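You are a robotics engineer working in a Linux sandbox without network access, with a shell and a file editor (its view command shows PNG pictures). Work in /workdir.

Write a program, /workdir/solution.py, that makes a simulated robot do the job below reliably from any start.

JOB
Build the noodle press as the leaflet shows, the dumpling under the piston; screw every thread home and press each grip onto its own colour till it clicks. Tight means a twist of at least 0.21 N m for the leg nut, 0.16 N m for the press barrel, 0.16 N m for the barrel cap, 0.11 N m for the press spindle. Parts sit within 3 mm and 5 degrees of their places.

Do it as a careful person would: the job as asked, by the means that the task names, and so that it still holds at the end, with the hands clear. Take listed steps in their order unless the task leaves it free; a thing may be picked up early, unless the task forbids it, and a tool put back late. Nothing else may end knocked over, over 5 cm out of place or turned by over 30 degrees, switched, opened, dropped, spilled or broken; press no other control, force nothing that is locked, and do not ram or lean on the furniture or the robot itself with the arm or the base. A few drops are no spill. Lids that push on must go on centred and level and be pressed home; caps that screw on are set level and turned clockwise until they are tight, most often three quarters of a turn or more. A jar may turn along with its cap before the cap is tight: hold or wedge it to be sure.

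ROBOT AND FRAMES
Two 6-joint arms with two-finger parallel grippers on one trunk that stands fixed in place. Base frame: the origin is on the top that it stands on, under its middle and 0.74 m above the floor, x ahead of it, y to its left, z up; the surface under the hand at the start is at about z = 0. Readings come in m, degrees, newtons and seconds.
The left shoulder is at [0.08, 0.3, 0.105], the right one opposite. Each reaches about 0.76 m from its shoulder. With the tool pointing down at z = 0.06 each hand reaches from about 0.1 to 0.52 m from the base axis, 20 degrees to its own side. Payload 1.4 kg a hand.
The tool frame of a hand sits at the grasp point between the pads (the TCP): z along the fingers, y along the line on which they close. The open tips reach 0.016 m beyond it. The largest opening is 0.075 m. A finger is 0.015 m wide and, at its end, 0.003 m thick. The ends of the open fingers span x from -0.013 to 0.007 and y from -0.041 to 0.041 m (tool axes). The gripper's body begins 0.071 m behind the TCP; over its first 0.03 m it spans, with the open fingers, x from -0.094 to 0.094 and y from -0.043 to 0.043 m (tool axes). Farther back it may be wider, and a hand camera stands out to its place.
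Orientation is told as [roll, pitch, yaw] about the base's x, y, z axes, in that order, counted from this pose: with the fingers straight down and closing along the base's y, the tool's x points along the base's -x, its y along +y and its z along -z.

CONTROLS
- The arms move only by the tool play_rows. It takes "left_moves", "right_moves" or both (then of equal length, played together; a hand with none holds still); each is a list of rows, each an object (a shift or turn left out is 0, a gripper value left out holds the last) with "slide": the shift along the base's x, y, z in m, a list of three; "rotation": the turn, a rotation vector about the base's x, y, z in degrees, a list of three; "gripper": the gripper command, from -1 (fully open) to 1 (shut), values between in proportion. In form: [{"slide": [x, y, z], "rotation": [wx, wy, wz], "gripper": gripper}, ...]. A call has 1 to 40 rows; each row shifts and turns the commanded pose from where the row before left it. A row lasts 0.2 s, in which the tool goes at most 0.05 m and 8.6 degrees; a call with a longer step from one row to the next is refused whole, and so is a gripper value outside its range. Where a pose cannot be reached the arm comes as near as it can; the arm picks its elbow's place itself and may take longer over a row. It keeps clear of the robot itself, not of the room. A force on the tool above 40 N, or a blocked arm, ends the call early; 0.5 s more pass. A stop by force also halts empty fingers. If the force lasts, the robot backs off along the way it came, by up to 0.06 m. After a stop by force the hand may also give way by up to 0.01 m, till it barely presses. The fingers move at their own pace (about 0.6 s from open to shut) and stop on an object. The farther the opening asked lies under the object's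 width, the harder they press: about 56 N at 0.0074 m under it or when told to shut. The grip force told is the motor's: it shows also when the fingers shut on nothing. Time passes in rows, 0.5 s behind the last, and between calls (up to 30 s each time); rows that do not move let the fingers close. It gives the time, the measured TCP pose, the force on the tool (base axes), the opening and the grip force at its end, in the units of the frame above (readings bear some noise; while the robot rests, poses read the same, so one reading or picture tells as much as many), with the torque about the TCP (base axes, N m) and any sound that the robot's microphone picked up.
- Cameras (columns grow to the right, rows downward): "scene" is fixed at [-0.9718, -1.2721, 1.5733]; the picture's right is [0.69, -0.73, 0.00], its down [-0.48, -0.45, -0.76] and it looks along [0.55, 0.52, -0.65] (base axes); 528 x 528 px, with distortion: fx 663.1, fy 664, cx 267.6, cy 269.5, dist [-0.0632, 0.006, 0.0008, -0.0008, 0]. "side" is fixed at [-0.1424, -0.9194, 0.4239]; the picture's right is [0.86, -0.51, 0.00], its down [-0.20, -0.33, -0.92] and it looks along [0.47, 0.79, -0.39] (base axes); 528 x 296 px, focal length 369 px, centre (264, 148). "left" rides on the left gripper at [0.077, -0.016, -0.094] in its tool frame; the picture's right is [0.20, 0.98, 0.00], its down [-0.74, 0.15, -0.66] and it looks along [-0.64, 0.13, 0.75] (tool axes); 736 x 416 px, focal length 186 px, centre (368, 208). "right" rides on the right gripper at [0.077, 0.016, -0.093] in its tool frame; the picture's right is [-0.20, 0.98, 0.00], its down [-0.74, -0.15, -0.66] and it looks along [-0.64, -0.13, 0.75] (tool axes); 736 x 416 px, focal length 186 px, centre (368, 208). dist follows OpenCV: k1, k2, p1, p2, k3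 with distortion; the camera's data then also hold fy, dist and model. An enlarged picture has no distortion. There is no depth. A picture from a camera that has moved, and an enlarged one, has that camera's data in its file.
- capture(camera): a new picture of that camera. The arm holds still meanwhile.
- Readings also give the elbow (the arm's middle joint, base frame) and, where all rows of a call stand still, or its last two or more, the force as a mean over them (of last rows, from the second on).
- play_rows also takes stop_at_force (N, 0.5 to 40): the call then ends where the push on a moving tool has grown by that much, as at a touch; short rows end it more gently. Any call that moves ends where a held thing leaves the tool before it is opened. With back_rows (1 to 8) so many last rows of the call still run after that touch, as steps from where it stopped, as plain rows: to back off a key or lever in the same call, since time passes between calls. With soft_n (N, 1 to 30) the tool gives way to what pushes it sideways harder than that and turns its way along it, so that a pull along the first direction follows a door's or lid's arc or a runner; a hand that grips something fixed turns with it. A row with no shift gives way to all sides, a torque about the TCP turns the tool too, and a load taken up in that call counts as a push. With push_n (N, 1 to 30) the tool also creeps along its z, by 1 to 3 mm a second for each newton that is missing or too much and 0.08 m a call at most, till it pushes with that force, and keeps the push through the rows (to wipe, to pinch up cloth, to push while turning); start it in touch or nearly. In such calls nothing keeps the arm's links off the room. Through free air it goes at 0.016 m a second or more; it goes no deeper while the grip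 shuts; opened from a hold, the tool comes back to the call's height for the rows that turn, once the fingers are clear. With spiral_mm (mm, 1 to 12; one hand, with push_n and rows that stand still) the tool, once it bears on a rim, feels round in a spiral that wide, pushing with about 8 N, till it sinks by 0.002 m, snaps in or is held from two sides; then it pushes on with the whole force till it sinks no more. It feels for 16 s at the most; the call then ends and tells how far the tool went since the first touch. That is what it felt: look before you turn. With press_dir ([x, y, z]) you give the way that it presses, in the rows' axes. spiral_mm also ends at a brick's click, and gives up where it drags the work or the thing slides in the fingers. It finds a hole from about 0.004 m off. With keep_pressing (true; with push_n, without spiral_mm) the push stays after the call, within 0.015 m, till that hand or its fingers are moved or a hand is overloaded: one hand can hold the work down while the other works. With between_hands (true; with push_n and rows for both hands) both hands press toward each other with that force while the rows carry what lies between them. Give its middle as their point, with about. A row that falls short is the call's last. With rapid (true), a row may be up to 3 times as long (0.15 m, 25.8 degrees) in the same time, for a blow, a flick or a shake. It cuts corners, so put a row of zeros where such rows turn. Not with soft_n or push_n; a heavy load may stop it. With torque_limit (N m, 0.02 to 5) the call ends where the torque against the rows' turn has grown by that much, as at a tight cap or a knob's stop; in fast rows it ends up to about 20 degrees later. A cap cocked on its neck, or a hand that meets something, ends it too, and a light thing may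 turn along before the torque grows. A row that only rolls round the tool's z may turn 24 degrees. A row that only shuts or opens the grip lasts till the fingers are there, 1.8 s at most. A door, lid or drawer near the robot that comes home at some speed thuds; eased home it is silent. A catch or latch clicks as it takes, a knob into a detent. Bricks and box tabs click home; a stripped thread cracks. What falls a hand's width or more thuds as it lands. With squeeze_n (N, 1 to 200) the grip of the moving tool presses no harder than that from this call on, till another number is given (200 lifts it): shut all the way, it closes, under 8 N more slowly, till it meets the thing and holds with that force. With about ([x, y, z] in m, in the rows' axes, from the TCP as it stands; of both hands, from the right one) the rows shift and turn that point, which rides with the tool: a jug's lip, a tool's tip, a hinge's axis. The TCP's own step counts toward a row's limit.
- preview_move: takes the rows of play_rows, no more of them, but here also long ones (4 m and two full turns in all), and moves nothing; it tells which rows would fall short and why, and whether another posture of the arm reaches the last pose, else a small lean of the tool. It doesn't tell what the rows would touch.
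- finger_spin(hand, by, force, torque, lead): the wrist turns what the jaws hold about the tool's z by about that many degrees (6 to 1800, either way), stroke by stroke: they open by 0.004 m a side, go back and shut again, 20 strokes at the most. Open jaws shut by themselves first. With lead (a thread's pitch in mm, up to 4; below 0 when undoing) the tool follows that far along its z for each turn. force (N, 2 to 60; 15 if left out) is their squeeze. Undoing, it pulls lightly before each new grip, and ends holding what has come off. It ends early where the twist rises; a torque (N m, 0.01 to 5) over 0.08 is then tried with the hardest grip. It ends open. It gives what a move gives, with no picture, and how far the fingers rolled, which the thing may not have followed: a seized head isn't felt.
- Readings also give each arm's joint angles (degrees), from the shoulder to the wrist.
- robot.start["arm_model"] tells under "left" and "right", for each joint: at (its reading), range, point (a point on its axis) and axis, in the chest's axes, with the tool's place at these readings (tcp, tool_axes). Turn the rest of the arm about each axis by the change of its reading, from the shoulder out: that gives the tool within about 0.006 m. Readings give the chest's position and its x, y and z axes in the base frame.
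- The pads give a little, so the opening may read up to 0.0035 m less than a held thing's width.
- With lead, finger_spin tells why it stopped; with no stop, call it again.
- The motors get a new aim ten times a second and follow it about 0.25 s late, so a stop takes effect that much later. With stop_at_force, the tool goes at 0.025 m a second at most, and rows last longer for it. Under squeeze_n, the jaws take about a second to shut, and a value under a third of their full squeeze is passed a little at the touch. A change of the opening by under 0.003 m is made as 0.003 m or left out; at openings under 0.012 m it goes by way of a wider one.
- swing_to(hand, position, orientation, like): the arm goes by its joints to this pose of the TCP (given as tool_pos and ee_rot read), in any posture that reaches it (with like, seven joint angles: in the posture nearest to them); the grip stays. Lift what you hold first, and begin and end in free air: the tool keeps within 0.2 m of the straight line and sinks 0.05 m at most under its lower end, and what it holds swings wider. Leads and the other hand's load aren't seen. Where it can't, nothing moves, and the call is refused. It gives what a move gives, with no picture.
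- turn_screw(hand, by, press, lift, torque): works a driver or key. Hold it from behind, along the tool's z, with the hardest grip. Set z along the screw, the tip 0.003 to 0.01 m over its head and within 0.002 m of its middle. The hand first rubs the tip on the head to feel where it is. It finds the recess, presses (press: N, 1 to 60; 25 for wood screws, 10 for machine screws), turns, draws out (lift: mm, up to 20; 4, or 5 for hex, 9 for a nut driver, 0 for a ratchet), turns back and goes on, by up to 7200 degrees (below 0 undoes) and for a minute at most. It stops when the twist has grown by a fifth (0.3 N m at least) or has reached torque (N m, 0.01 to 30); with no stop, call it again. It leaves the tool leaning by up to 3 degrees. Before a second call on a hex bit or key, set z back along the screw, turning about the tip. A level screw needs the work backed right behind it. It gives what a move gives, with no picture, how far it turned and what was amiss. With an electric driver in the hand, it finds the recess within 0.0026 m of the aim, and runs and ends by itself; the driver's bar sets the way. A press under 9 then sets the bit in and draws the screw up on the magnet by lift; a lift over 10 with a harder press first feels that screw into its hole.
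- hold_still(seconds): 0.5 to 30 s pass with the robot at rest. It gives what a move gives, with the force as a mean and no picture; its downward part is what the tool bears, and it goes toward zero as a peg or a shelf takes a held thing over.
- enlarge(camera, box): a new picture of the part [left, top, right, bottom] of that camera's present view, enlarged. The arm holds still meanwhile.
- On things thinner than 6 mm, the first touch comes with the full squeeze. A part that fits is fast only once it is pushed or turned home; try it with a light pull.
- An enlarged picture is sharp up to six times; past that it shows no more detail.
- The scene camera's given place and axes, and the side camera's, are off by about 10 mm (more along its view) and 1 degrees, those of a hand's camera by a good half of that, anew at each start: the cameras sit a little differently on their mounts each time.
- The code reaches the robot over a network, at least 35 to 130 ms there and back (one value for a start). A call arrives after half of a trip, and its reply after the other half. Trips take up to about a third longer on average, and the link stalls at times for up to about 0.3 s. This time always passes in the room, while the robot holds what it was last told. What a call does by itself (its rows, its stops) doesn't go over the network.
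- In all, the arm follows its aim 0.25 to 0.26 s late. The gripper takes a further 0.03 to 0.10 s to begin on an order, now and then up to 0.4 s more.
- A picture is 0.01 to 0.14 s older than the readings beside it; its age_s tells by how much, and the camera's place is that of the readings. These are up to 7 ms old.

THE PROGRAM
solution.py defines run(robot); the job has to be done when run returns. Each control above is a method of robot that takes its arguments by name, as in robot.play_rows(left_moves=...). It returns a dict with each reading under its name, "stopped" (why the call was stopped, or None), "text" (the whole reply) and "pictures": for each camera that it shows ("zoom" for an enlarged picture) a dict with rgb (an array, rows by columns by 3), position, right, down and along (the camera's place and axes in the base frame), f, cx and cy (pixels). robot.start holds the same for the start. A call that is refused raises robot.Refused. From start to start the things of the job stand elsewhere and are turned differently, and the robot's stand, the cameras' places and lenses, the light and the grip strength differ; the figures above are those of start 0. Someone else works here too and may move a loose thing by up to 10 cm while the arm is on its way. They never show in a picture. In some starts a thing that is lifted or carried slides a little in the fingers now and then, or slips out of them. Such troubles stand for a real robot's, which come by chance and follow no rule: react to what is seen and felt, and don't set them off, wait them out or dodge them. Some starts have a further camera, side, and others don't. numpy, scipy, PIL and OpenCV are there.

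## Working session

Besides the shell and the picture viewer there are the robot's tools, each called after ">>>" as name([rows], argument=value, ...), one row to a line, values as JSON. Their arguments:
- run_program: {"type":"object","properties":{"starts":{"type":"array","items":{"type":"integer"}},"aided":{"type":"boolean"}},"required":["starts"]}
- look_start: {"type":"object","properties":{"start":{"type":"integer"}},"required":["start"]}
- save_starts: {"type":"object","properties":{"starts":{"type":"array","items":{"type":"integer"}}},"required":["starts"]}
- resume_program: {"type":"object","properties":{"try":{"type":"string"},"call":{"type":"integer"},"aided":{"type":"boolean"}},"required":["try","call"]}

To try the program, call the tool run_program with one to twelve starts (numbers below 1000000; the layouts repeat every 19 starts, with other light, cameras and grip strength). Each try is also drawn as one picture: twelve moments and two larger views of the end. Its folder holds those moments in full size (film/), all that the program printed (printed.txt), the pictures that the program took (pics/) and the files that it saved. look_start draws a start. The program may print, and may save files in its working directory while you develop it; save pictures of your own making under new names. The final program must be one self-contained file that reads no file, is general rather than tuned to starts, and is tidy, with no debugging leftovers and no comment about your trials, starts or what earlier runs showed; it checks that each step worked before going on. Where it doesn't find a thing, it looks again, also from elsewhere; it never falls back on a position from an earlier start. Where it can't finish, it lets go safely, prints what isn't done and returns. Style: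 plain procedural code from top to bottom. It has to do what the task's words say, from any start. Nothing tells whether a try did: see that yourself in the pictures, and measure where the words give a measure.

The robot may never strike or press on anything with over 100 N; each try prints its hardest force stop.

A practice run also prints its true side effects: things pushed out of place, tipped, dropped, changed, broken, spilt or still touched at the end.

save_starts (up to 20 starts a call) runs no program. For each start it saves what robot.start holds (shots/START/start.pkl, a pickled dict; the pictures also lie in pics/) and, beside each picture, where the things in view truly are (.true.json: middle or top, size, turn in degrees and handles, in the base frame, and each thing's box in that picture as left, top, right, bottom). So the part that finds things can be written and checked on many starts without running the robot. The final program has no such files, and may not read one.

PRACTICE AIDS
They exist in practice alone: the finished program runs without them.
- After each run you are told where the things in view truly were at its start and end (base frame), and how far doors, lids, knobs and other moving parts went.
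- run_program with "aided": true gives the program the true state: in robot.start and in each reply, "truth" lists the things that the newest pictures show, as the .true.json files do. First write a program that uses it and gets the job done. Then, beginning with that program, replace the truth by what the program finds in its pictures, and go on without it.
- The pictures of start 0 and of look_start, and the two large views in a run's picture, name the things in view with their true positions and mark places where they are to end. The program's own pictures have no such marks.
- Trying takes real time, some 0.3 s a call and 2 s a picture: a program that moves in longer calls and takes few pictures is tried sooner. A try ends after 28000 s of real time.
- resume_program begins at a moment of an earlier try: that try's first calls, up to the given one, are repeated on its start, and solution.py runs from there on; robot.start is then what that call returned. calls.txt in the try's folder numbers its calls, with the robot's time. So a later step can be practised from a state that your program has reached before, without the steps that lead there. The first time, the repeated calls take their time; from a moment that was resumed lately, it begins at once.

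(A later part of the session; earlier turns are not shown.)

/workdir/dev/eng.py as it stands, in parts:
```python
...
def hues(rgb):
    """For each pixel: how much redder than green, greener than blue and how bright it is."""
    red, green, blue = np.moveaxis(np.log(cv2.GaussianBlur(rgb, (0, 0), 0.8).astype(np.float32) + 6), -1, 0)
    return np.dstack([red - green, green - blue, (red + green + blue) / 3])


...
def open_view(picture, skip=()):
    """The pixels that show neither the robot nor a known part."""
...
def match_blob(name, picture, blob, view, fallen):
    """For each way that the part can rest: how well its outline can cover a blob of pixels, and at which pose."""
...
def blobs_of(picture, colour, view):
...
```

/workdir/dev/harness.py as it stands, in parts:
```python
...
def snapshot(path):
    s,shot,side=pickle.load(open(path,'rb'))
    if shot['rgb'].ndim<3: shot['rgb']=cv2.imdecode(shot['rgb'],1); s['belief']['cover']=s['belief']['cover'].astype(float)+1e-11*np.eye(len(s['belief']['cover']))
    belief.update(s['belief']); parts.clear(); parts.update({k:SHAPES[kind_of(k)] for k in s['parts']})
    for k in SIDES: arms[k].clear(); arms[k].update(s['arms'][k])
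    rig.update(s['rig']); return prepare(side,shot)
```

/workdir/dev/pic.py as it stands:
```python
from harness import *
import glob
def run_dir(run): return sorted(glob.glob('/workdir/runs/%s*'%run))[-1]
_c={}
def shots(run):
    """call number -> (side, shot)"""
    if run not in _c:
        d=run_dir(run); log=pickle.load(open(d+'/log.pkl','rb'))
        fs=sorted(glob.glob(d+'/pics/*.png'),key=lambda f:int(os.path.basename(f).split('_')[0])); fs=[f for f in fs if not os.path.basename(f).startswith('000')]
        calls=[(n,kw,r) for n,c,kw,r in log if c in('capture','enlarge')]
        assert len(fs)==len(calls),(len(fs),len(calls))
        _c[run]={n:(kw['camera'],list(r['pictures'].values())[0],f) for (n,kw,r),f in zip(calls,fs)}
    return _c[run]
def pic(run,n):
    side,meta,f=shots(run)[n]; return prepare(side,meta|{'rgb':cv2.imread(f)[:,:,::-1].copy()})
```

View /workdir/pics/a.png

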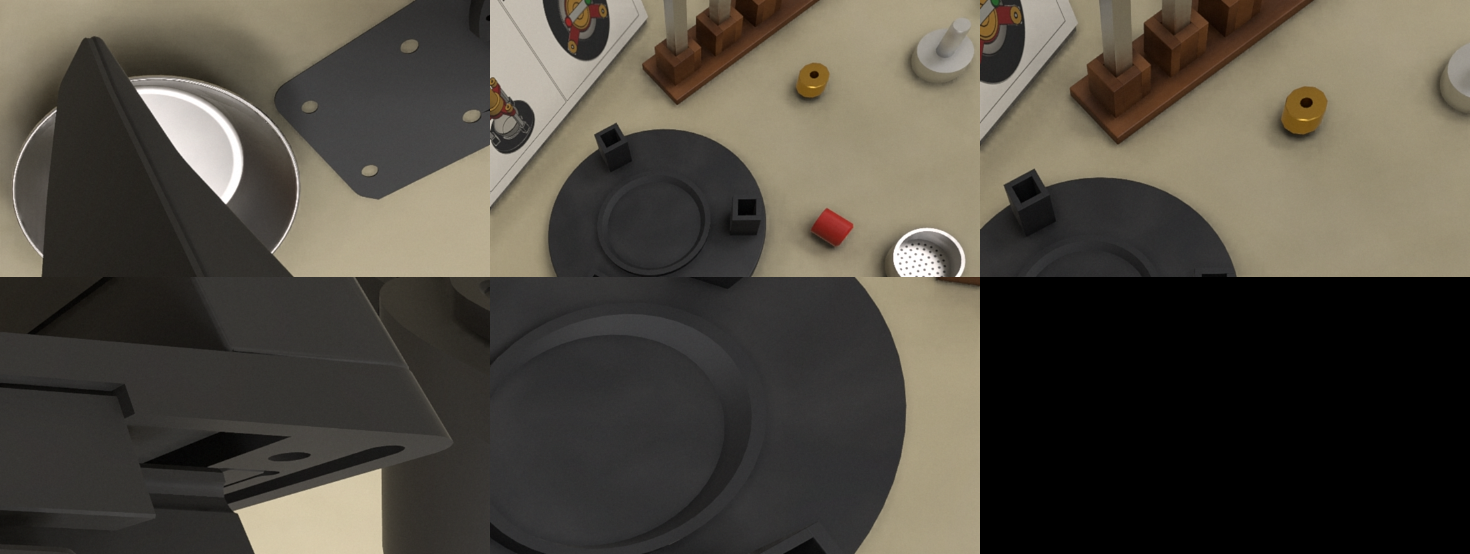

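```bash
cd /workdir && cat > /tmp/a.py <<'E'
import sys; sys.path.insert(0,'/workdir/dev')
from pic import *
p=snapshot('/workdir/runs/090_start13/s0082.pkl')
p=pic('090_start13',82)
print(arms['left']['table'])
x,y=340,130
h=hues(p['rgb'])-arms['left']['table']
np.set_printoptions(linewidth=200,precision=2,suppress=True)
for c in (1,2): print(h[y-21:y+22:3,x-21:x+22:3,c])
crop=lambda a: cv2.resize(a[y-40:y+40,x-40:x+40].astype(np.uint8),(400,400),interpolation=cv2.INTER_NEAREST)
cv2.imwrite('/workdir/pics/a.png',np.hstack([crop(p['rgb'][:,:,::-1])]+[crop(np.dstack([p['masks'][k]*255]*3)) for k in('pale','white')]))
view=open_view(p).astype(np.uint8)
for b in blobs_of(p,'pale',view):
    m=cv2.moments(b,True); print(m['m00'],m['m10']/m['m00'],m['m01']/m['m00'],[r[0] for r in match_blob('dumpling',p,b,view,False)])
E
python /tmp/a.py
```

```text
[0.068 0.194 4.887]
[[ 0.01  0.01  0.    0.01  0.01  0.    0.01  0.01  0.01  0.01  0.01  0.01  0.01  0.02  0.01]
 [ 0.    0.01  0.01  0.    0.01  0.01  0.    0.    0.01  0.01  0.    0.01  0.02  0.01  0.02]
 [ 0.01  0.01  0.01  0.01 -0.01 -0.04 -0.08 -0.09 -0.06 -0.03 -0.    0.01  0.    0.01  0.  ]
 [ 0.01  0.01  0.01  0.   -0.06 -0.12 -0.13 -0.13 -0.12 -0.11 -0.05  0.01  0.02  0.01  0.01]
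 [ 0.    0.01  0.   -0.05 -0.12 -0.12 -0.12 -0.12 -0.12 -0.12 -0.1  -0.02  0.02  0.01  0.01]
 [ 0.01  0.    0.   -0.09 -0.13 -0.13 -0.13 -0.13 -0.13 -0.12 -0.12 -0.07  0.    0.    0.01]
 [ 0.    0.01 -0.01 -0.1  -0.13 -0.13 -0.12 -0.12 -0.13 -0.12 -0.1  -0.09 -0.01  0.    0.01]
 [ 0.01  0.   -0.01 -0.1  -0.12 -0.13 -0.13 -0.13 -0.13 -0.13 -0.12 -0.09 -0.03  0.01  0.02]
 [ 0.01  0.01  0.   -0.08 -0.12 -0.13 -0.12 -0.12 -0.12 -0.12 -0.12 -0.08 -0.05  0.01  0.01]
 [ 0.   -0.    0.01 -0.03 -0.11 -0.11 -0.12 -0.12 -0.12 -0.11 -0.1  -0.07 -0.04 -0.    0.  ]
 [ 0.01 -0.    0.   -0.   -0.06 -0.1  -0.11 -0.11 -0.11 -0.09 -0.08 -0.07 -0.02  0.    0.  ]
 [ 0.    0.01  0.01  0.   -0.01 -0.04 -0.07 -0.09 -0.08 -0.08 -0.08 -0.05 -0.   -0.   -0.  ]
 [ 0.    0.    0.01  0.    0.   -0.   -0.01 -0.04 -0.06 -0.04 -0.02 -0.01 -0.   -0.    0.  ]
 [ 0.01  0.    0.    0.   -0.   -0.01 -0.    0.01 -0.01 -0.01 -0.    0.   -0.01 -0.   -0.  ]
 [ 0.   -0.    0.    0.01 -0.    0.01 -0.    0.01 -0.01 -0.01 -0.    0.   -0.    0.01  0.  ]]
[[ 0.1   0.09  0.09  0.07  0.06  0.06  0.07  0.07  0.04  0.04  0.05  0.06  0.05  0.08  0.09]
 [ 0.1   0.09  0.07  0.06  0.03  0.03  0.05  0.05  0.03  0.    0.01  0.    0.02  0.04  0.06]
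 [ 0.09  0.08  0.06  0.04  0.02  0.07  0.2   0.21  0.1   0.01 -0.03 -0.04 -0.03 -0.01  0.02]
 [ 0.07  0.05  0.03  0.02  0.14  0.34  0.36  0.37  0.36  0.21  0.02 -0.14 -0.11 -0.06 -0.03]
 [ 0.06  0.03  0.    0.07  0.35  0.36  0.35  0.35  0.35  0.35  0.2  -0.12 -0.19 -0.13 -0.07]
 [ 0.05  0.01 -0.02  0.2   0.35  0.35  0.36  0.36  0.36  0.34  0.25  0.05 -0.26 -0.2  -0.11]
 [ 0.03 -0.02 -0.03  0.27  0.36  0.36  0.35  0.34  0.35  0.35  0.27  0.14 -0.25 -0.26 -0.16]
 [ 0.02 -0.01 -0.03  0.26  0.35  0.35  0.35  0.34  0.34  0.33  0.26  0.11 -0.18 -0.27 -0.18]
 [ 0.03 -0.01 -0.03  0.2   0.34  0.34  0.33  0.33  0.34  0.3   0.26  0.05 -0.16 -0.25 -0.16]
 [ 0.05  0.01 -0.04 -0.02  0.29  0.32  0.33  0.34  0.33  0.31  0.15 -0.01 -0.21 -0.23 -0.12]
 [ 0.05  0.01 -0.03 -0.09  0.03  0.26  0.3   0.3   0.28  0.16  0.04 -0.1  -0.26 -0.2  -0.08]
 [ 0.06  0.03 -0.01 -0.07 -0.11 -0.03  0.03  0.07  0.09  0.05 -0.04 -0.2  -0.23 -0.14 -0.03]
 [ 0.06  0.03  0.   -0.02 -0.07 -0.1  -0.12 -0.11 -0.08 -0.13 -0.23 -0.2  -0.14 -0.05  0.01]
 [ 0.07  0.05  0.02  0.   -0.03 -0.07 -0.09 -0.15 -0.19 -0.19 -0.17 -0.11 -0.05 -0.01  0.04]
 [ 0.08  0.07  0.04  0.03  0.   -0.03 -0.03 -0.05 -0.07 -0.07 -0.05 -0.03  0.01  0.04  0.06]]
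303.0 517.4554455445544 374.34653465346537 []
384.0 502.2265625 345.2942708333333 [0.8930232558139535]
565.0 340.1132743362832 128.90973451327434 [0.8129496402877698]
```

```bash
cd /workdir && cat src/p7_handling.py
```

```text
# ---------------------------------------------------------------- taking and setting down

OPENING = 14 * MM
SEEN = 0.45
BULK = hand_balls(0.02)[::2]
GRASPS = {  # pads' place (x, y) and heights on the part, width, directions, side tilt, dislike
    "dish": [((0, 48.5), (19,), 4, (0,), -33, 0)],
    "leg": [((0, 0), (52, 60), 14, (0,), 0, 0)],
    "plate": [((0, 0), (18.5, 21), 62, range(0, 120, 15), 0, 0), ((0, 52), (9, 11), 26, (90, 270), 0, 1)],
    "nut": [((0, 0), (10.5, 12), 27, (0,), 0, 0)],
    "die": [((0, 0), (15, 17), 54, (0,), 0, 0)],
    "barrel": [((0, 0), (36, 48, 62), 55, (0,), 0, 0)],
    "dumpling": [((0, 0), (22, 31), 42, (0,), 0, -0.3)],
    "piston": [((0, 0), (25, 27), 16, (0,), 0, 0)],
    "cap": [((0, 0), (22, 24), 31, (0,), 0, 0), ((0, 0), (10,), 62, (0,), 0, 0.3)],
    "spindle": [((0, 0), (56,), 16, (0, 180), 0, 0)],
}
GIRTHS = {  # the heights and widths at which a part that is tipped over can be held from any side
    "leg": ((52, 14), (62, 14), (34, 14), (12, 14), (86, 8)), "nut": ((9, 27), (6, 27)), "die": ((7.5, 54),),
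    "barrel": ((48, 55), (64, 55), (32, 55)), "dumpling": ((18, 42),), "piston": ((5, 48), (22, 16)),
    "cap": ((6.5, 62), (20, 31)), "spindle": ((28, 12), (14, 12), (42, 12)),
    "red grip": ((17, 20.6), (10, 20.6)), "green grip": ((17, 20.6), (10, 20.6))}
LENGTHS = {"nut": 14, "red grip": 28, "green grip": 28}


def grasps_of(entries):
    """The tool's poses in the part's frame, the widths between the pads, and how little each is liked."""
    tools, widths, dislikes = [], [], []
    tilts = np.arange(-30, 70, 7.5)
    for place, heights, width, yaws, side_tilt, dislike in entries:
        for rank, height in enumerate(heights):
            for yaw in yaws:
                tools.append(pose(np.array([*place, height]) * MM) @ spin(2, yaw * DEG) @ spin(0, side_tilt * DEG)
                             @ spin(1, -tilts * DEG) @ DOWNWARD @ pose(-PAD))
                widths.append(np.full(len(tilts), width * MM))
                dislikes.append(dislike + 0.3 * rank + np.abs(tilts) / 60)
    return np.concatenate(tools), np.concatenate(widths), np.concatenate(dislikes)


def grasps_all_round(name):
    """The same for a part that is tipped over."""
    tools, widths, dislikes = [], [], []
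    tilts = np.arange(-180, 180, 7.5)
    for shy in (0, 2.5, 5):
        hand = raised(shy * MM) @ DOWNWARD @ pose(-PAD)
        for rank, (height, width) in enumerate(GIRTHS[kind_of(name)]):
            for yaw in (90, 270) if name == "spindle" else (0,):
                tools.append(raised(height * MM) @ spin(2, yaw * DEG) @ spin(1, -tilts * DEG) @ hand)
                widths.append(np.full(len(tilts), width * MM))
                dislikes.append(0.2 * rank + shy / 8 + np.abs(tilts - 60) / 120)
        if kind_of(name) in LENGTHS:
            tools.append(raised(LENGTHS[kind_of(name)] / 2 * MM) @ spin(0, np.array([90, -90]) * DEG) @ hand)
            widths.append(np.full(2, LENGTHS[kind_of(name)] * MM))
            dislikes.append(np.full(2, 0.6 + shy / 8))
    return np.concatenate(tools), np.concatenate(widths), np.concatenate(dislikes)


def likenesses(name):
    """The turns that leave a part as it was."""
    turns = spin(2, np.arange(0, 360, 360 / (SHAPES[kind_of(name)]["repeats"] or 24)) * DEG)
    return np.concatenate([turns, turns @ raised(36 * MM) @ DOWNWARD]) if name == "dumpling" else turns


def height_over_table(tools, balls):
    return (tools[..., 2, :3] @ balls[:, :3].T + tools[..., 2, 3:] - balls[:, 3]).min(axis=-1)


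def strain(side, tools):
    """How awkward tool poses are for an arm; infinite where it can't take them."""
    joints = joints_for(side, tools, roughly=True)
    room, reach = joint_room(joints), length(tools[..., :2, 3] - ROOT[side][:2])
    cost = np.exp(-np.maximum(room, 0) / (8 * DEG)) + 0.25 * joints[..., 5] ** 2 + 0.8 * joints[..., 4] ** 2
    cost += (np.maximum(joints[..., 2] - 52 * DEG, 0) / (20 * DEG)) ** 2 + (np.maximum(reach - 0.35, 0) / 0.12) ** 2
    return np.where((room > 1.5 * DEG) & (height_over_table(tools, BULK) > -3 * MM), cost, np.inf)


def drawn_back(tools, distance):
    return tools @ raised(-distance)


def back_off_distance(name, grasp):
    """How far the open hand has to go back along its fingers to be clear of the part."""
    return np.clip(0.028 - apply(inverse(grasp), parts[name]["corners"])[:, 2].min(), 0.035, 0.07)


def path_cost(side, tools):
    """The strain of the worst of the poses along the first axis."""
    return strain(side, tools).max(axis=0)


def open_gap(width):
    return np.clip(width + OPENING, 24 * MM, WIDEST)


def release_gap(name, width):
    """The barrel leaves the fingers little room to open."""
    return min(width + (4.5 if name in ("dumpling", "piston") else 11) * MM, WIDEST)


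def lift_of(name):
    return 0.04 if belief["parent"][name] else 0.025


def pick_poses(name, tools):
    return np.array([tools, drawn_back(tools, 0.025), drawn_back(tools, 0.05), raised(lift_of(name)) @ tools])


def place_poses(tools, frames, rise, sweep):
    """The tool where it sets a part down, as it then draws back or turns the part, and where it came from."""
    after = [frames @ spin(2, -share * sweep) @ inverse(frames) @ tools if sweep else drawn_back(tools, 0.04 * share)
             for share in (0.5, 1)]
    return np.array([tools, *after, raised(rise) @ tools])


def crowding(side, paths, gap, skip=()):
    """What each path (the poses along the first axis) costs for lack of room; infinite where the arm would touch."""
    room = clearance(side, joints_for(side, paths), gap, skip=[OTHER[side], *skip])
    return np.where(room.min(axis=0) > 0.7 * MM, np.exp(-room.min(axis=0) / (1.5 * MM)) + np.exp(-room[-1] / (8 * MM)), np.inf)


def plan_move(name, goals, rise, sweep=0.0, sides=SIDES):
    """The cheapest arm and grasp, as a tool pose in the part's frame, that takes the part to one of the goals."""
    upright = lean(where(name) @ likenesses(name)).min() < 25 * DEG and lean(goals).min() < 25 * DEG
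    all_round = kind_of(name) in GIRTHS and not (upright and kind_of(name) in GRASPS)
    grasps, widths, dislikes = grasps_all_round(name) if all_round else grasps_of(GRASPS[kind_of(name)])
    dislikes += rig["unrest"] * chance.random(len(dislikes))
    turned_grasps = likenesses(name)[None] @ grasps[:, None]
    picks = pick_poses(name, where(name) @ turned_grasps)
    places = place_poses(goals[None] @ grasps[:, None], goals[None], rise, sweep)
    best = {"cost": np.inf}
    for side in sides:
        pick_costs, place_costs = 0.5 * path_cost(side, picks), path_cost(side, places)
        pick_costs += rig["unrest"] * (chance.random(pick_costs.shape[1]) + chance.random())
        bounds = pick_costs.min(axis=1) + place_costs.min(axis=1) + dislikes
        for number in np.argsort(bounds):
            if not bounds[number] < best["cost"] - 0.3:
                break
            gap, ways = open_gap(widths[number]), np.argsort(place_costs[number])[:12]
            pick_costs[number] += crowding(side, picks[:3, number], gap)
            if pick_costs[number].min() == np.inf:
                continue
            cramped = crowding(side, places[:, number, ways], release_gap(name, widths[number]), [name])
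            place_cost = (place_costs[number, ways] + cramped).min()
            costs = pick_costs[number] + place_cost + dislikes[number]
            for way in np.argsort(costs):
                if costs[way] < best["cost"] and permitted(side, picks[2::-1, number, way], gap + 4 * MM):
                    best = {"side": side, "grasp": turned_grasps[number, way], "width": widths[number], "gap": gap,
                            "cost": costs[way], "placing": place_cost + dislikes[number]}
    return best if best["cost"] < np.inf else None


def crooked_grasps(side, name, straight, gap):
    """Bends these grasps a little, round by round, to find room for the hand; tells the best with what they are worth."""
    limits = np.array([5 * MM, 0, 2 * MM, 28 * DEG, 4 * DEG, 28 * DEG])
    skews = chance.uniform(-1, 1, (len(straight), 6))
    for _ in range(3):
        grasps = straight @ pose(PAD) @ nudge(skews * limits) @ pose(-PAD)
        paths = pick_poses(name, where(name) @ grasps)[:3]
        kept = np.flatnonzero(path_cost(side, paths) < np.inf)[:800]
        if not len(kept):
            return
        room = clearance(side, joints_for(side, paths[:, kept]), gap, skip=[OTHER[side]]).min(axis=0)
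        worth = np.minimum(room / MM, 2.5) - 0.7 * length(skews[kept]) ** 2
        yield worth.max(), grasps[kept[worth.argmax()]]
        chosen = np.repeat(kept[np.argsort(-worth)[:20]], 20)
        straight, skews = straight[chosen], np.clip(skews[chosen] + 0.25 * chance.normal(size=(len(chosen), 6)), -1, 1)


def plan_rescue(name):
    """Any grasp at all that gets hold of an awkwardly lying part."""
    grasps, widths, _ = grasps_all_round(name) if kind_of(name) in GIRTHS else grasps_of(GRASPS[kind_of(name)])
    plans = []
    for side in SIDES:
        for width in np.unique(widths):
            straight = chance.choice(likenesses(name), 12000) @ chance.choice(grasps[widths == width], 12000)
            gap = min(width + chance.uniform(6, 12) * MM, WIDEST)
            plans += [{"side": side, "grasp": grasp, "width": width, "gap": gap, "cost": chance.random() * rig["unrest"] - worth,
                       "crooked": True} for worth, grasp in crooked_grasps(side, name, straight, gap) if worth > -4]
    for plan in sorted(plans, key=lambda one: one["cost"]):
        if permitted(plan["side"], pick_poses(name, where(name) @ plan["grasp"])[2::-1], plan["gap"] + 4 * MM):
            return plan
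    raise Trouble("no grasp was found")


def settle(side, tool, near=0.5 * MM):
    """Brings the tool to a true pose close by, making up for the joints' friction."""
    for _ in range(3):
        miss = twist_of(inverse(where(side)) @ tool)
        if length(miss[:3]) < near and length(miss[3:]) < near / 0.08:
            return
        play(side, joints_for(side, tool), 0.5)


def inspect(side, *names, around=None):
    """Fits the named parts, and others that show, in a close-up; tells how well the named ones matched."""
    picture = close_up(side, np.vstack([corners_of(name) for name in names]) if around is None else around, 1.5)
    matches = track_all(picture, dict.fromkeys(names)) if picture else {}
    return [matches.get(name) or 0.0 for name in names]


def fresh_view(first, name):
    """Takes the first arm's camera, or else the other's, to a fresh view of the part; tells which, if any."""
    points = apply(where(name), np.vstack(parts[name]["edges"])[::3, :3])
    steep = (68, 90) if belief["parent"][name] == "barrel" and name != "cap" else (25, 85)
    nearest = 0.11 + max(rig["floor"] - middle_of(name)[2], 0)
    for side, farthest in ((first, nearest + 0.11), (first, nearest + 0.2), (OTHER[first], nearest + 0.2)):
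        park(OTHER[side])
        choices = np.vstack([viewpoints(side, middle_of(name), (nearest, farthest), steep) for _ in range(2)])
        choices = choices[np.argsort(length(choices - arms[side]["joints"]))[:50]]
        eyes = (true_chain(side, choices)[:, 6] @ belief["value"][side + " camera"])[:, :3, 3]
        shown = np.array([np.mean(~hidden_by_parts(eye, points)) for eye in eyes])
        for index in np.argsort(-shown / (1 + 0.15 * length(choices - arms[side]["joints"])))[:3]:
            if travel(side, choices[index]):
                return side
    return None


def look_from_elsewhere(side, name):
    """Tells how well the part matches in a fresh view."""
    side = fresh_view(side, name)
    return inspect(side, belief["parent"][name] or name, name, around=corners_of(name))[1] if side else 0.0


def confirm(side, name):
    """Makes sure that a part which the hand has let go of shows where it is believed to be."""
    if inspect(side, belief["parent"][name] or name, name, around=corners_of(name))[1] > SEEN:
        return
    withdraw(side)
    for slack in (1, 3):
        doubt(name, slack * spread(1, 1, 1.5, 2))
        if look_from_elsewhere(side, name) > SEEN:
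            return
    lose(name)
    raise Trouble("it is not where it was put")


def wrong_way_round(side, name):
    """Whether a close-up shows that the part lies the other way round; the belief then follows."""
    picture = close_up(side, corners_of(name), 1.9) if name != "dumpling" else None
    if picture is None:
        return False
    scores = []
    for _ in range(2):
        result = fit_loosely(name, picture, spread(2.5, 2.5, 2, 2)) or {"match": 0, "extent": 0}
        edges = result["extent"] * max(result["match"] - 0.35, 0)
        scores.append(pin_colours(picture, where(name)) if name == "spindle" else edges)
        turn_round(name)
    if scores[1] < (scores[0] + 0.35 if name == "spindle" else 1.07 * scores[0] + 1):
        return False
    turn_round(name)
    loosen(name, spread(2.5, 2.5, 2, 2))
    track(name, picture)
    return True


def grip_part(side, name, plan):
    """Shuts the hand on the part; on the dumpling so lightly that it keeps no dent."""
    squeeze, squash, slack = (4.5, 6, 6) if name == "dumpling" else (200, 1.5, 4)
    set_gap(side, 0, squeeze_n=squeeze)
    if name == "dumpling":
        order("hold_still", seconds=0.5)
    if abs(arms[side]["gap"] - plan["width"] + squash * MM) > slack * MM:
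        doubt(name, spread(3, 1, 1, 3))
        raise Trouble("the fingers did not close on it")
    doubt(name, np.array([0.5 * MM, 2 * MM, 0.5 * MM, 1.5 * DEG, 1 * DEG, 2 * DEG]), plan["grasp"] @ pose(PAD))
    rig["last rest"][name] = belief["parent"][name], belief["value"][name]
    attach(name, side)
    arms[side]["held width"] = plan["width"]


def note_squared(side, name, grasp):
    """Takes in that the pads have centred the part between them, and have squared it up if its sides are flat."""
    flat = (0.25 if kind_of(name) == "leg" else 1.5) * DEG
    if name not in ("dish", "dumpling"):
        constrain(name, side, inverse(grasp), np.array([0.1, 0.3 * MM, 0.1, flat, 1, flat]), grasp @ pose(PAD))


def check_held(side, name, match):
    """Makes sure that the part shows in the hand, if need be where it has slid or swung to."""
    for _ in range(2):
        if match > SEEN - 0.1:
            return
        loosen(name, np.array([8 * MM, 1 * MM, 8 * MM, 2 * DEG, 25 * DEG, 2 * DEG]))
        match = inspect(side, name)[0]
    if match < SEEN:
        raise Trouble("it does not show in the hand")


def approach(name, plan):
    """Brings the open hand before the part and makes sure that the part is still there."""
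    side, grasp = plan["side"], plan["grasp"]
    back = back_off_distance(name, grasp)
    park(OTHER[side])
    set_gap(side, plan["gap"], squeeze_n=200)
    while back > 0.02 and strain(side, drawn_back(where(name) @ grasp, back)) == np.inf:
        back -= 0.005
    if not travel(side, joints_for(side, drawn_back(where(name) @ grasp, back))):
        raise Trouble("the way to it is blocked")
    look_round(side, LOOSE_PARTS)
    if name in parts and inspect(side, name)[0] < 0.4:
        lose(name)
    if name not in parts or length(miss_of(side, drawn_back(where(name) @ grasp, back))[:3]) > 0.02:
        raise Trouble("it is no longer where it was")
    if (name in rig["last seen"] or "grip" in name) and wrong_way_round(side, name):
        raise Trouble("it lies the other way round")
    path = pick_poses(name, where(name) @ grasp)[2::-1]
    if clearance(side, joints_for(side, path), plan["gap"], skip=[name, OTHER[side]]).min() < (-5 if "crooked" in plan else -1.5) * MM:
        raise Trouble("something is in the hand's way")
    if not permitted(side, path, plan["gap"]):
        raise Trouble("the hand would come too near the robot's body")
    settle(side, drawn_back(where(name) @ grasp, back), 1.5 * MM)


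def take(name, plan):
    """Picks the part up as planned."""
    side, grasp, lift = plan["side"], plan["grasp"], lift_of(name)
    approach(name, plan)
    if slide_to(side, drawn_back(where(name) @ grasp, 0.008), 0.4) or length(arms[side]["force"]) > 18:
        raise Trouble("the hand met something")
    inspect(side, name)
    slide_to(side, where(name) @ grasp, 0.2)
    settle(side, where(name) @ grasp, 0.8 * MM)
    grip_part(side, name, plan)
    inspect(side, name)
    lifted = raised(lift) @ where(side)
    upward = "crooked" not in plan and permitted(side, lifted[None], arms[side]["gap"])
    slide_to(side, lifted if upward else raised(3 * MM) @ drawn_back(where(side), 0.045), 0.3)
    if "crooked" in plan:
        loosen(name, spread(2, 2, 10, 10))
    else:
        doubt(name, spread(0.3, 0.3, 0.7, 0.7))
        note_squared(side, name, grasp)
    check_held(side, name, inspect(side, name)[0])


def reachable_goals(side, name, goals, rise, sweep=0.0):
    """The numbers of the goals to which the held part can be taken, the handiest first."""
    places = place_poses(tool_for(name, goals), goals, rise, sweep)
    costs = path_cost(side, places) + rig["unrest"] * chance.random(len(goals))
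    ways = np.argsort(costs)[:24]
    room = clearance(side, joints_for(side, places[:, ways]), arms[side]["gap"] + 0.006).min(axis=0)
    costs = np.where(room > -1.5 * MM, costs[ways] + np.exp(-room.clip(-0.01) / (1.5 * MM)), np.inf)
    return ways[np.argsort(costs)[:np.isfinite(costs).sum()]]


def hover(side, name, goals, rise, sweep=0.0):
    """Carries the held part to that height over the best of the goals and tells which."""
    for way in reachable_goals(side, name, goals, rise, sweep)[:3]:
        if travel(side, joints_for(side, raised(rise) @ tool_for(name, goals[way]))):
            doubt(name, spread(0.2, 0.2, 0.5, 0.5))
            return way
    raise Trouble("its place can't be reached with this grasp")


def tool_for(name, frame):
    """The tool's pose that puts the held part at this one."""
    return frame @ inverse(belief["value"][name])


def miss_of(name, frame):
    """What the part lacks of being at this pose, along and about the pose's axes."""
    return twist_of(inverse(frame) @ where(name))


def let_go(side, name, holder):
    """Opens the hand; the part stays with the holder, or on the table."""
    attach(name, holder)
    set_gap(side, release_gap(name, arms[side]["held width"]))


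def draw_back(side, back=0.04):
    """Takes the hand back along its fingers, and on till it has room."""
    while back > 0.005 and strain(side, drawn_back(where(side), back)) == np.inf:
        back -= 0.005
    slide_to(side, drawn_back(where(side), back), 0.5)
    get_clear(side)


def lower(side, name, frame):
    """Lowers the held part till it is at that pose or sits on something, or till the camera is about to."""
    for _ in range(12):
        above = (where(name) - frame)[2, 3]
        step = min(above + 1.2 * MM, 4.5 * MM)
        if height_over_table(where(side), CAMERA_BALLS) < step - 2 * MM:
            return
        slide_to(side, raised(-step) @ where(side), 0.1, touch=True)
        if above < 3.3 * MM or above - (where(name) - frame)[2, 3] < 0.3 * step:
            return


def withdraw(side):
    """Takes a hand away from whatever it is near."""
    if held_by(side):
        for _ in range(4):
            if room_at(side, arms[side]["joints"][None])[0] < 4 * MM:
                slide_to(side, raised(0.015) @ where(side), 0.3)
        get_clear(side)
    elif room_at(side, arms[side]["joints"][None])[0] < 0.7 * TRAVEL_ROOM or arms[side]["grip"] > 2:
        set_gap(side, min(arms[side]["gap"] + 0.012, WIDEST))
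        draw_back(side)


def free_places(name, sides):
    """Bare places on the table for the part, those that are handiest for these arms first."""
    cells = np.stack(np.meshgrid(np.arange(0.06, 0.44, 0.02), np.arange(-0.6, 0.6, 0.02), 0), axis=-1).reshape(-1, 3)
    room = np.min([distance_to(model, apply(inverse(where(other)), cells + 0.005 * UP))
                   for other, model in parts.items() if other != name], axis=0)
    room = np.minimum(room, length(cells - where("base")[:3, 3]) - 0.125) - parts[name]["radius"]
    on_mat = (length(cells[:, None] - rig["mat"]) < parts[name]["radius"] + 0.012).sum(axis=1) > 2
    reaches = np.array([length((cells - ROOT[side])[:, :2]) for side in sides])
    costs = np.square(np.maximum(reaches - 0.26, 0.2 - reaches).clip(0) / 0.12).sum(axis=0) + 2 * np.exp(-room / 0.025)
    costs += chance.uniform(0, 0.3, len(cells))
    usable = np.flatnonzero((room > 0.015) & ~on_mat)
    return cells[usable[np.argsort(costs[usable])]]


def come_to_rest(name, frame):
    """The pose in which a part comes to lie that is let go on the table at this one."""
    rests = spin(0, np.array(TIPS[kind_of(name)]) * DEG)[:, None] @ likenesses(name)
    top = max(rests[..., 2, :3].reshape(-1, 3) @ frame[:3, :3].T, key=lambda direction: direction[2])
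    rocked = Rotation.align_vectors(UP, top)[0].as_matrix() @ frame[:3, :3]
    return pose(apply(frame, parts[name]["middle"]) * [1, 1, 0]) @ on_table(name, pose(axes=rocked))


def set_down(side, name, frames):
    """Sets the held part down on the table at the best of these poses."""
    frame = frames[hover(side, name, frames, 0.02)]
    inspect(side, name)
    slide_to(side, tool_for(name, raised(5 * MM) @ frame), 0.3)
    lower(side, name, frame)
    let_go(side, name, None)
    draw_back(side)
    believe(name, come_to_rest(name, where(name)), FIXED)
    loosen(name, spread(2.5, 0.3, 0.3, 3))
    confirm(side, name)


def put_aside(side, name):
    """Sets the held part down on a bare place: in a way that it can rest if the hand allows that, else as it is held."""
    places = pose(free_places(name, [side])[:24:4])[:, None, None]
    rests = np.array([frame for _, frame in resting_poses(name, True)])
    as_held = spin(2, np.arange(0, 360, 15) * DEG) @ on_table(name, pose(axes=where(name)[:3, :3]))
    frames = (places @ rests[:, None] @ likenesses(name)).reshape(-1, 4, 4)
    if not len(reachable_goals(side, name, frames, 0.02)):
        frames = (places @ as_held).reshape(-1, 4, 4)
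    set_down(side, name, frames)
```

```bash
cd /workdir && cat src/p5_motion.py
```

```text
# ---------------------------------------------------------------- moving

TRAVEL_ROOM = 0.018
FRICTION = np.array([0.05, 0.15, 0.15, 0.6, 0.38, 0.55]) * DEG
rig = {}


class Trouble(Exception):
    """A step did not go as planned."""


def read_tool(reply, side):
    axes = Rotation.from_euler("xyz", reply[side + "_ee_rot"], degrees=True).as_matrix()
    return pose(reply[side + "_tool_pos"] - ROOT[side], axes) @ DOWNWARD


def note_reading(reply):
    for side in SIDES:
        arms[side]["gap"] = reply[side + "_finger_gap"]
        arms[side]["grip"] = reply[side + "_finger_force"]
        arms[side]["force"] = np.array(reply[side + "_wrist_force"])
        arms[side]["torque"] = np.array(reply[side + "_ft_torque"])
        note_joints(side, solve_chain(read_tool(reply, side)))


def start_afresh(side):
    """At the start and after a stop, the motors are told to stay where they are."""
    arm = arms[side]
    arm.update({"told": arm["joints"], "aim": arm["joints"], "way": 0.0})


def order(control, **arguments):
    """Calls one of the robot's controls, and notices when a part has left a hand."""
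    try:
        reply = getattr(rig["robot"], control)(**arguments)
    except rig["robot"].Refused as refusal:
        raise Trouble(str(refusal)) from None
    for sound in re.findall("snap|click|pop", str(reply.get("heard"))):
        rig["clicked"] = sound != "pop"
    if "left_tool_pos" in reply:
        note_reading(reply)
        reply["stopped"] = reply["stopped"] or ("out of reach" if "out of reach" in reply["text"] else None)
        for side in SIDES:
            stopped = reply["stopped"] if side + "_moves" in arguments else None
            if stopped:
                start_afresh(side)
            for name in held_by(side):
                if arms[side]["gap"] < 0.35 * arms[side]["held width"] or "left the tool" in str(stopped):
                    lose(name)
                    raise Trouble("it slipped out of the hand")
    return reply


def lose(name):
    """Forgets a part, but for where it was last."""
    rig["last seen"][name] = where(name)
    if belief["parent"][name] not in SIDES:
        rig["last rest"][name] = belief["parent"][name], belief["value"][name]
    del parts[name]


def held_by(side):
    return [name for name in parts if belief["parent"][name] == side]


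def rows_along(tools):
    return [{"slide": (last[:3, 3] - first[:3, 3]).tolist(),
             "rotation": (turn_vector(last[:3, :3] @ first[:3, :3].T) / DEG).tolist()} for first, last in zip(tools, tools[1:])]


def tell_motors(side, joints, touch=False):
    """The poses, from the last one told, that take the joints through these readings in spite of their friction.

    A miss of the last aim, the more so after a long way through free air, shows where the command truly stands.
    """
    arm = arms[side]
    gain, limit = 1 - 0.65 * np.exp(-arm["way"] / (25 * DEG)), 0.1 * DEG * (arm["way"] > 0) + 0.03 * arm["way"]
    told = arm["told"] - np.clip(gain * (arm["aim"] - arm["joints"]), -limit, limit)
    steps, leads = np.diff(np.vstack([arm["joints"], joints]), axis=0), [np.zeros(6)]
    for step in steps:
        leads.append(np.clip(leads[-1] + step / (0.12 * DEG), -1, 1))
    commands = np.vstack([told, joints + FRICTION * leads[1:]])
    arm.update({"told": commands[-1], "aim": joints[-1], "way": 0.0 if touch else length(steps).sum()})
    return chain(commands)[:, 6]


def rows_through(tools, pace):
    """Rows along a fine path of poses, at that share of the full speed, easing in and out."""
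    steps = twist_of(inverse(tools[:-1]) @ tools[1:])
    efforts = np.r_[0, np.cumsum(np.maximum(length(steps[:, :3]) / 0.048, length(steps[:, 3:]) / (8.3 * DEG)) + 1e-9)]
    count = int(np.ceil(efforts[-1] / pace + (1 if efforts[-1] > 0.6 * pace else 0)))
    shares = np.r_[0.5, np.ones(count - 2), 0.5] if count > 1 else np.ones(1)
    marks = np.interp(np.cumsum(shares) / shares.sum() * efforts[-1], efforts, np.arange(len(tools)))
    indices = np.minimum(marks.astype(int), len(steps) - 1)
    return rows_along([tools[0], *tools[indices] @ nudge((marks - indices)[:, None] * steps[indices])])


def grip_row(gap):
    return {"gripper": float(np.clip(1 - 2 * gap / WIDEST, -1, 1))}


def play(side, joints, pace=1.0, gap=None, touch=False, **options):
    """Sets the fingers' gap, if given, and sends the arm through these joint readings; tells why it was stopped."""
    if np.isnan(joints).any():
        return "out of reach"
    rows = rows_through(tell_motors(side, np.atleast_2d(joints), touch), pace) + [{"slide": [0, 0, 0]}]
    rows = rows if gap is None else [grip_row(gap)] + rows
    for first in range(0, len(rows), 40):
        stopped = order("play_rows", **{side + "_moves": rows[first:first + 40]}, rapid=bool(pace > 1), **options)["stopped"]
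        if stopped and re.search("force|blocked", stopped):
            raise Trouble("the hand met something")
        if stopped:
            return stopped
    return None


def slide_to(side, tool, pace=0.5, **options):
    """Takes the tool straight to a true pose."""
    return play(side, joints_for(side, between(where(side), tool, np.linspace(0, 1, 13)[1:])), pace, **options)


def set_gap(side, gap, **options):
    return order("play_rows", **{side + "_moves": [grip_row(gap)]}, **options)


def room_from_robot(side, joints, balls):
    """How far balls in the tool's frame are from the arms' feet and from their own arm, as the robot reckons it."""
    frames, across = chain(joints), np.r_[ROOT[OTHER[side]] - ROOT[side], 0]
    hand, room = moved_balls(frames[:, 6], balls), np.full(len(joints), 1.0)
    fixed = np.vstack([FOOT_BALLS, FOOT_BALLS + across, ARM_BALLS[0] + across])
    body = np.concatenate([np.broadcast_to(fixed, (len(joints), *fixed.shape)), moved_balls(frames[:, 0], ARM_BALLS[0]),
                           moved_balls(frames[:, 1], ARM_BALLS[1][:3])], axis=1)
    for ball in np.moveaxis(body, 1, 0):
        near = length(ball[:, :3] - apply(frames[:, 6], (0, 0, -0.07))) < 0.24
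        gaps = length(hand[near, :, :3] - ball[near, None, :3]) - hand[near, :, 3] - ball[near, 3:]
        room[near] = np.minimum(room[near], gaps.min(axis=1))
    return np.maximum(room - 4 * MM, room / 3)


def clearance(side, joints, gap, load=None, skip=()):
    """The least distance between the arm, with a load of balls in its tool's frame, and all but the skipped parts or arm."""
    reachable = joint_room(joints) > 0
    result = np.full(reachable.shape, -1.0)
    if not reachable.any():
        return result
    balls = arm_balls(side, joints[reachable], gap, links=(3, 2, 1))
    hand = hand_balls(gap)
    if load is not None:
        balls = np.concatenate([moved_balls(true_chain(side, joints[reachable])[:, 6], load), balls], axis=1)
    centres, radii = balls[..., :3], balls[..., 3]
    wall = where("leaflet")[0, 3] + 0.19 if "leaflet" in parts else 0.45 + 0.55 * centres[..., 2]
    gaps = np.minimum(centres[..., 2] - rig["floor"], wall - centres[..., 0])
    for name, model in parts.items():
        if name not in skip and belief["parent"][name] != side:
            frame = where(name)
            near = length(centres - apply(frame, model["middle"])) < model["radius"] + radii + 0.035
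            if near.any():
                gaps[near] = np.minimum(gaps[near], distance_to(model, apply(inverse(frame), centres[near])))
    other = arm_balls(OTHER[side], arms[OTHER[side]]["joints"], arms[OTHER[side]]["gap"])
    other = other[(other[:, 3] > 0.004) & (OTHER[side] not in skip)]
    for ball in other[(length(other[:, None, :3] - centres[:, ::8].reshape(-1, 3)) < 0.2).any(axis=1)]:
        gaps = np.minimum(gaps, length(centres - ball[:3]) - ball[3] - 0.02)
    own = room_from_robot(side, joints[reachable], hand if load is None else np.vstack([hand, load]))
    result[reachable] = np.minimum(np.minimum((gaps - radii).min(axis=1), own), 0.035)
    return result


def near_the_robot(tools):
    return length(tools[:, None, :2, 3] - [ROOT["left"][:2], ROOT["right"][:2], (0, 0)]).min() < 0.21


def refused_rows(side, joints):
    """The steps between these joint readings at which the robot, which keeps clear of itself, would fall short."""
    if not near_the_robot(true_chain(side, joints)[:, 6]):
        return []
    text = order("preview_move", **{side + "_moves": rows_along(chain(joints)[:, 6])})["text"]
    refused = re.search(r"fall short: row ([\d, ]+)", text)
    return [int(row) for row in re.findall(r"\d+", refused.group(1))] if refused else []


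def load_balls(name, in_hand):
    samples = np.vstack(parts[name]["edges"])[::8, :3]
    points = apply(in_hand, np.vstack([parts[name]["corners"][::2], samples]))
    return np.c_[points, np.zeros(len(points))]


def load_of(side):
    return load_balls(held_by(side)[0], belief["value"][held_by(side)[0]]) if held_by(side) else None


def joint_line(first, last):
    return np.linspace(first, last, 2 + int(length((last - first) * [1, 1, 1, 0.6, 0.6, 0.4]) / 0.025))


def room_at(side, joints):
    """The clearance of the arm with its present grip and load."""
    return clearance(side, np.clip(joints, JOINT_LOW + 1e-3, JOINT_HIGH - 1e-3), arms[side]["gap"], load_of(side))


def way_out(side, joints):
    """Joint readings close by, with more room, that the arm can go to straight from these."""
    for _ in range(3):
        room = room_at(side, joints[None])[0]
        if room > 0.7 * TRAVEL_ROOM:
            return
        twists = chance.normal(size=(200, 6)) * [0.012, 0.008, 0.012, 0.15, 0.15, 0.05] + [0, 0, -0.022, 0, 0, 0]
        ends = joints_for(side, true_chain(side, joints)[6] @ nudge(twists))
        ends = ends[joint_room(ends) > DEG]
        rooms = room_at(side, np.linspace(joints, ends, 7)[1:])
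        worth = np.where(rooms.min(axis=0) > min(room, 3 * MM) - MM, rooms[-1] + 2 * rooms.min(axis=0), -1)
        if not len(ends) or worth.max() == -1:
            return
        joints = ends[worth.argmax()]
        yield joints


def get_clear(side):
    for joints in way_out(side, arms[side]["joints"]):
        play(side, joint_line(arms[side]["joints"], joints)[1:], 0.5)


def free_ways(side, start, goal, detours=120):
    """Ways to the goal that touch nothing known, as their corners in joint readings, the shortest first."""
    ends = np.array([start, goal])
    slack = room_at(side, ends) - MM

    def free(first, last):
        joints = joint_line(first, last)
        needed = np.minimum(TRAVEL_ROOM, (slack + 0.03 * length(joints[:, None] - ends)).min(axis=1))
        return all((room_at(side, joints[some]) >= needed[some]).all() for some in (slice(None, None, 5), slice(None)))

    if free(start, goal):
        yield [start, goal]
    vias = chance.normal(size=(4 * detours, 6)) * [0.25, 0.35, 0.35, 0.4, 0.3, 0.3] + [0, -0.3, -0.1, 0, 0, 0]
    vias = vias * chance.uniform(0.2, 1.5, (len(vias), 1)) + start + (goal - start) * chance.uniform(-0.1, 1.1, (len(vias), 1))
    vias = vias[(joint_room(vias) > 4 * DEG) & (room_at(side, vias) > TRAVEL_ROOM + 0.005)]
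    from_start, to_goal = [], []
    for via in vias[np.argsort(length(vias - start) + length(vias - goal))][:detours]:
        leaves, arrives = free(start, via), free(via, goal)
        if leaves and arrives:
            yield [start, via, goal]
        pairs = [(via, late) for late in to_goal[-3:] if leaves] + [(early, via) for early in from_start[-3:] if arrives]
        yield from ([start, early, late, goal] for early, late in pairs if not (leaves and arrives) and free(early, late))
        from_start += [via] * leaves
        to_goal += [via] * arrives


def ways_to(side, goal):
    """The straight way if it is free, then ways that first leave and last enter any narrow place."""
    start = arms[side]["joints"]
    yield from free_ways(side, start, goal, 0)
    for _ in range(2):
        out, into = [start, *way_out(side, start)], [goal, *way_out(side, goal)]
        for _, corners in zip(range(12), free_ways(side, out[-1], into[-1])):
            yield out[:-1] + corners + into[-2::-1]


def steps_along(corners):
    """A way in as many steps as a preview takes."""
    count = min(12, 36 // (len(corners) - 1))
    return np.vstack([corners[0], *(np.linspace(*leg, 1 + count)[1:] for leg in zip(corners, corners[1:]))])


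def permitted(side, tools, gap):
    """Whether the robot would let the hand go to these poses."""
    if not near_the_robot(tools):
        return True
    if abs(arms[side]["gap"] - gap) > 2 * MM and not held_by(side):
        set_gap(side, gap, squeeze_n=200)
    park(OTHER[side])
    goals = joints_for(side, tools)
    steps = steps_along(next(ways_to(side, goals[0]), [arms[side]["joints"], goals[0]]))
    return max(refused_rows(side, np.vstack([steps, goals[1:]])), default=0) < len(steps) - 1


def travel(side, goal):
    """Takes the arm around all known things to these joint readings; tells whether it arrived."""
    for corners in ways_to(side, goal) if joint_room(goal) > 0 else ():
        if not refused_rows(side, steps_along(corners)):
            legs = zip(corners, corners[1:])
            stopped = any(play(side, joint_line(*leg)[1:], 0.75 if held_by(side) else 1.0) for leg in legs)
            return not stopped and length(arms[side]["joints"] - goal) < 6 * DEG
    return False


def come_to(side, tool):
    """Travels to a true pose in a narrow place, the last of the way slowly; tells whether it arrived."""
    goal = joints_for(side, tool)
    way = [goal, *way_out(side, goal)] if joint_room(goal) > 0 else [goal]
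    return travel(side, way.pop()) and not any(
        play(side, joint_line(arms[side]["joints"], joints)[1:], 0.4) for joints in way[::-1])
```

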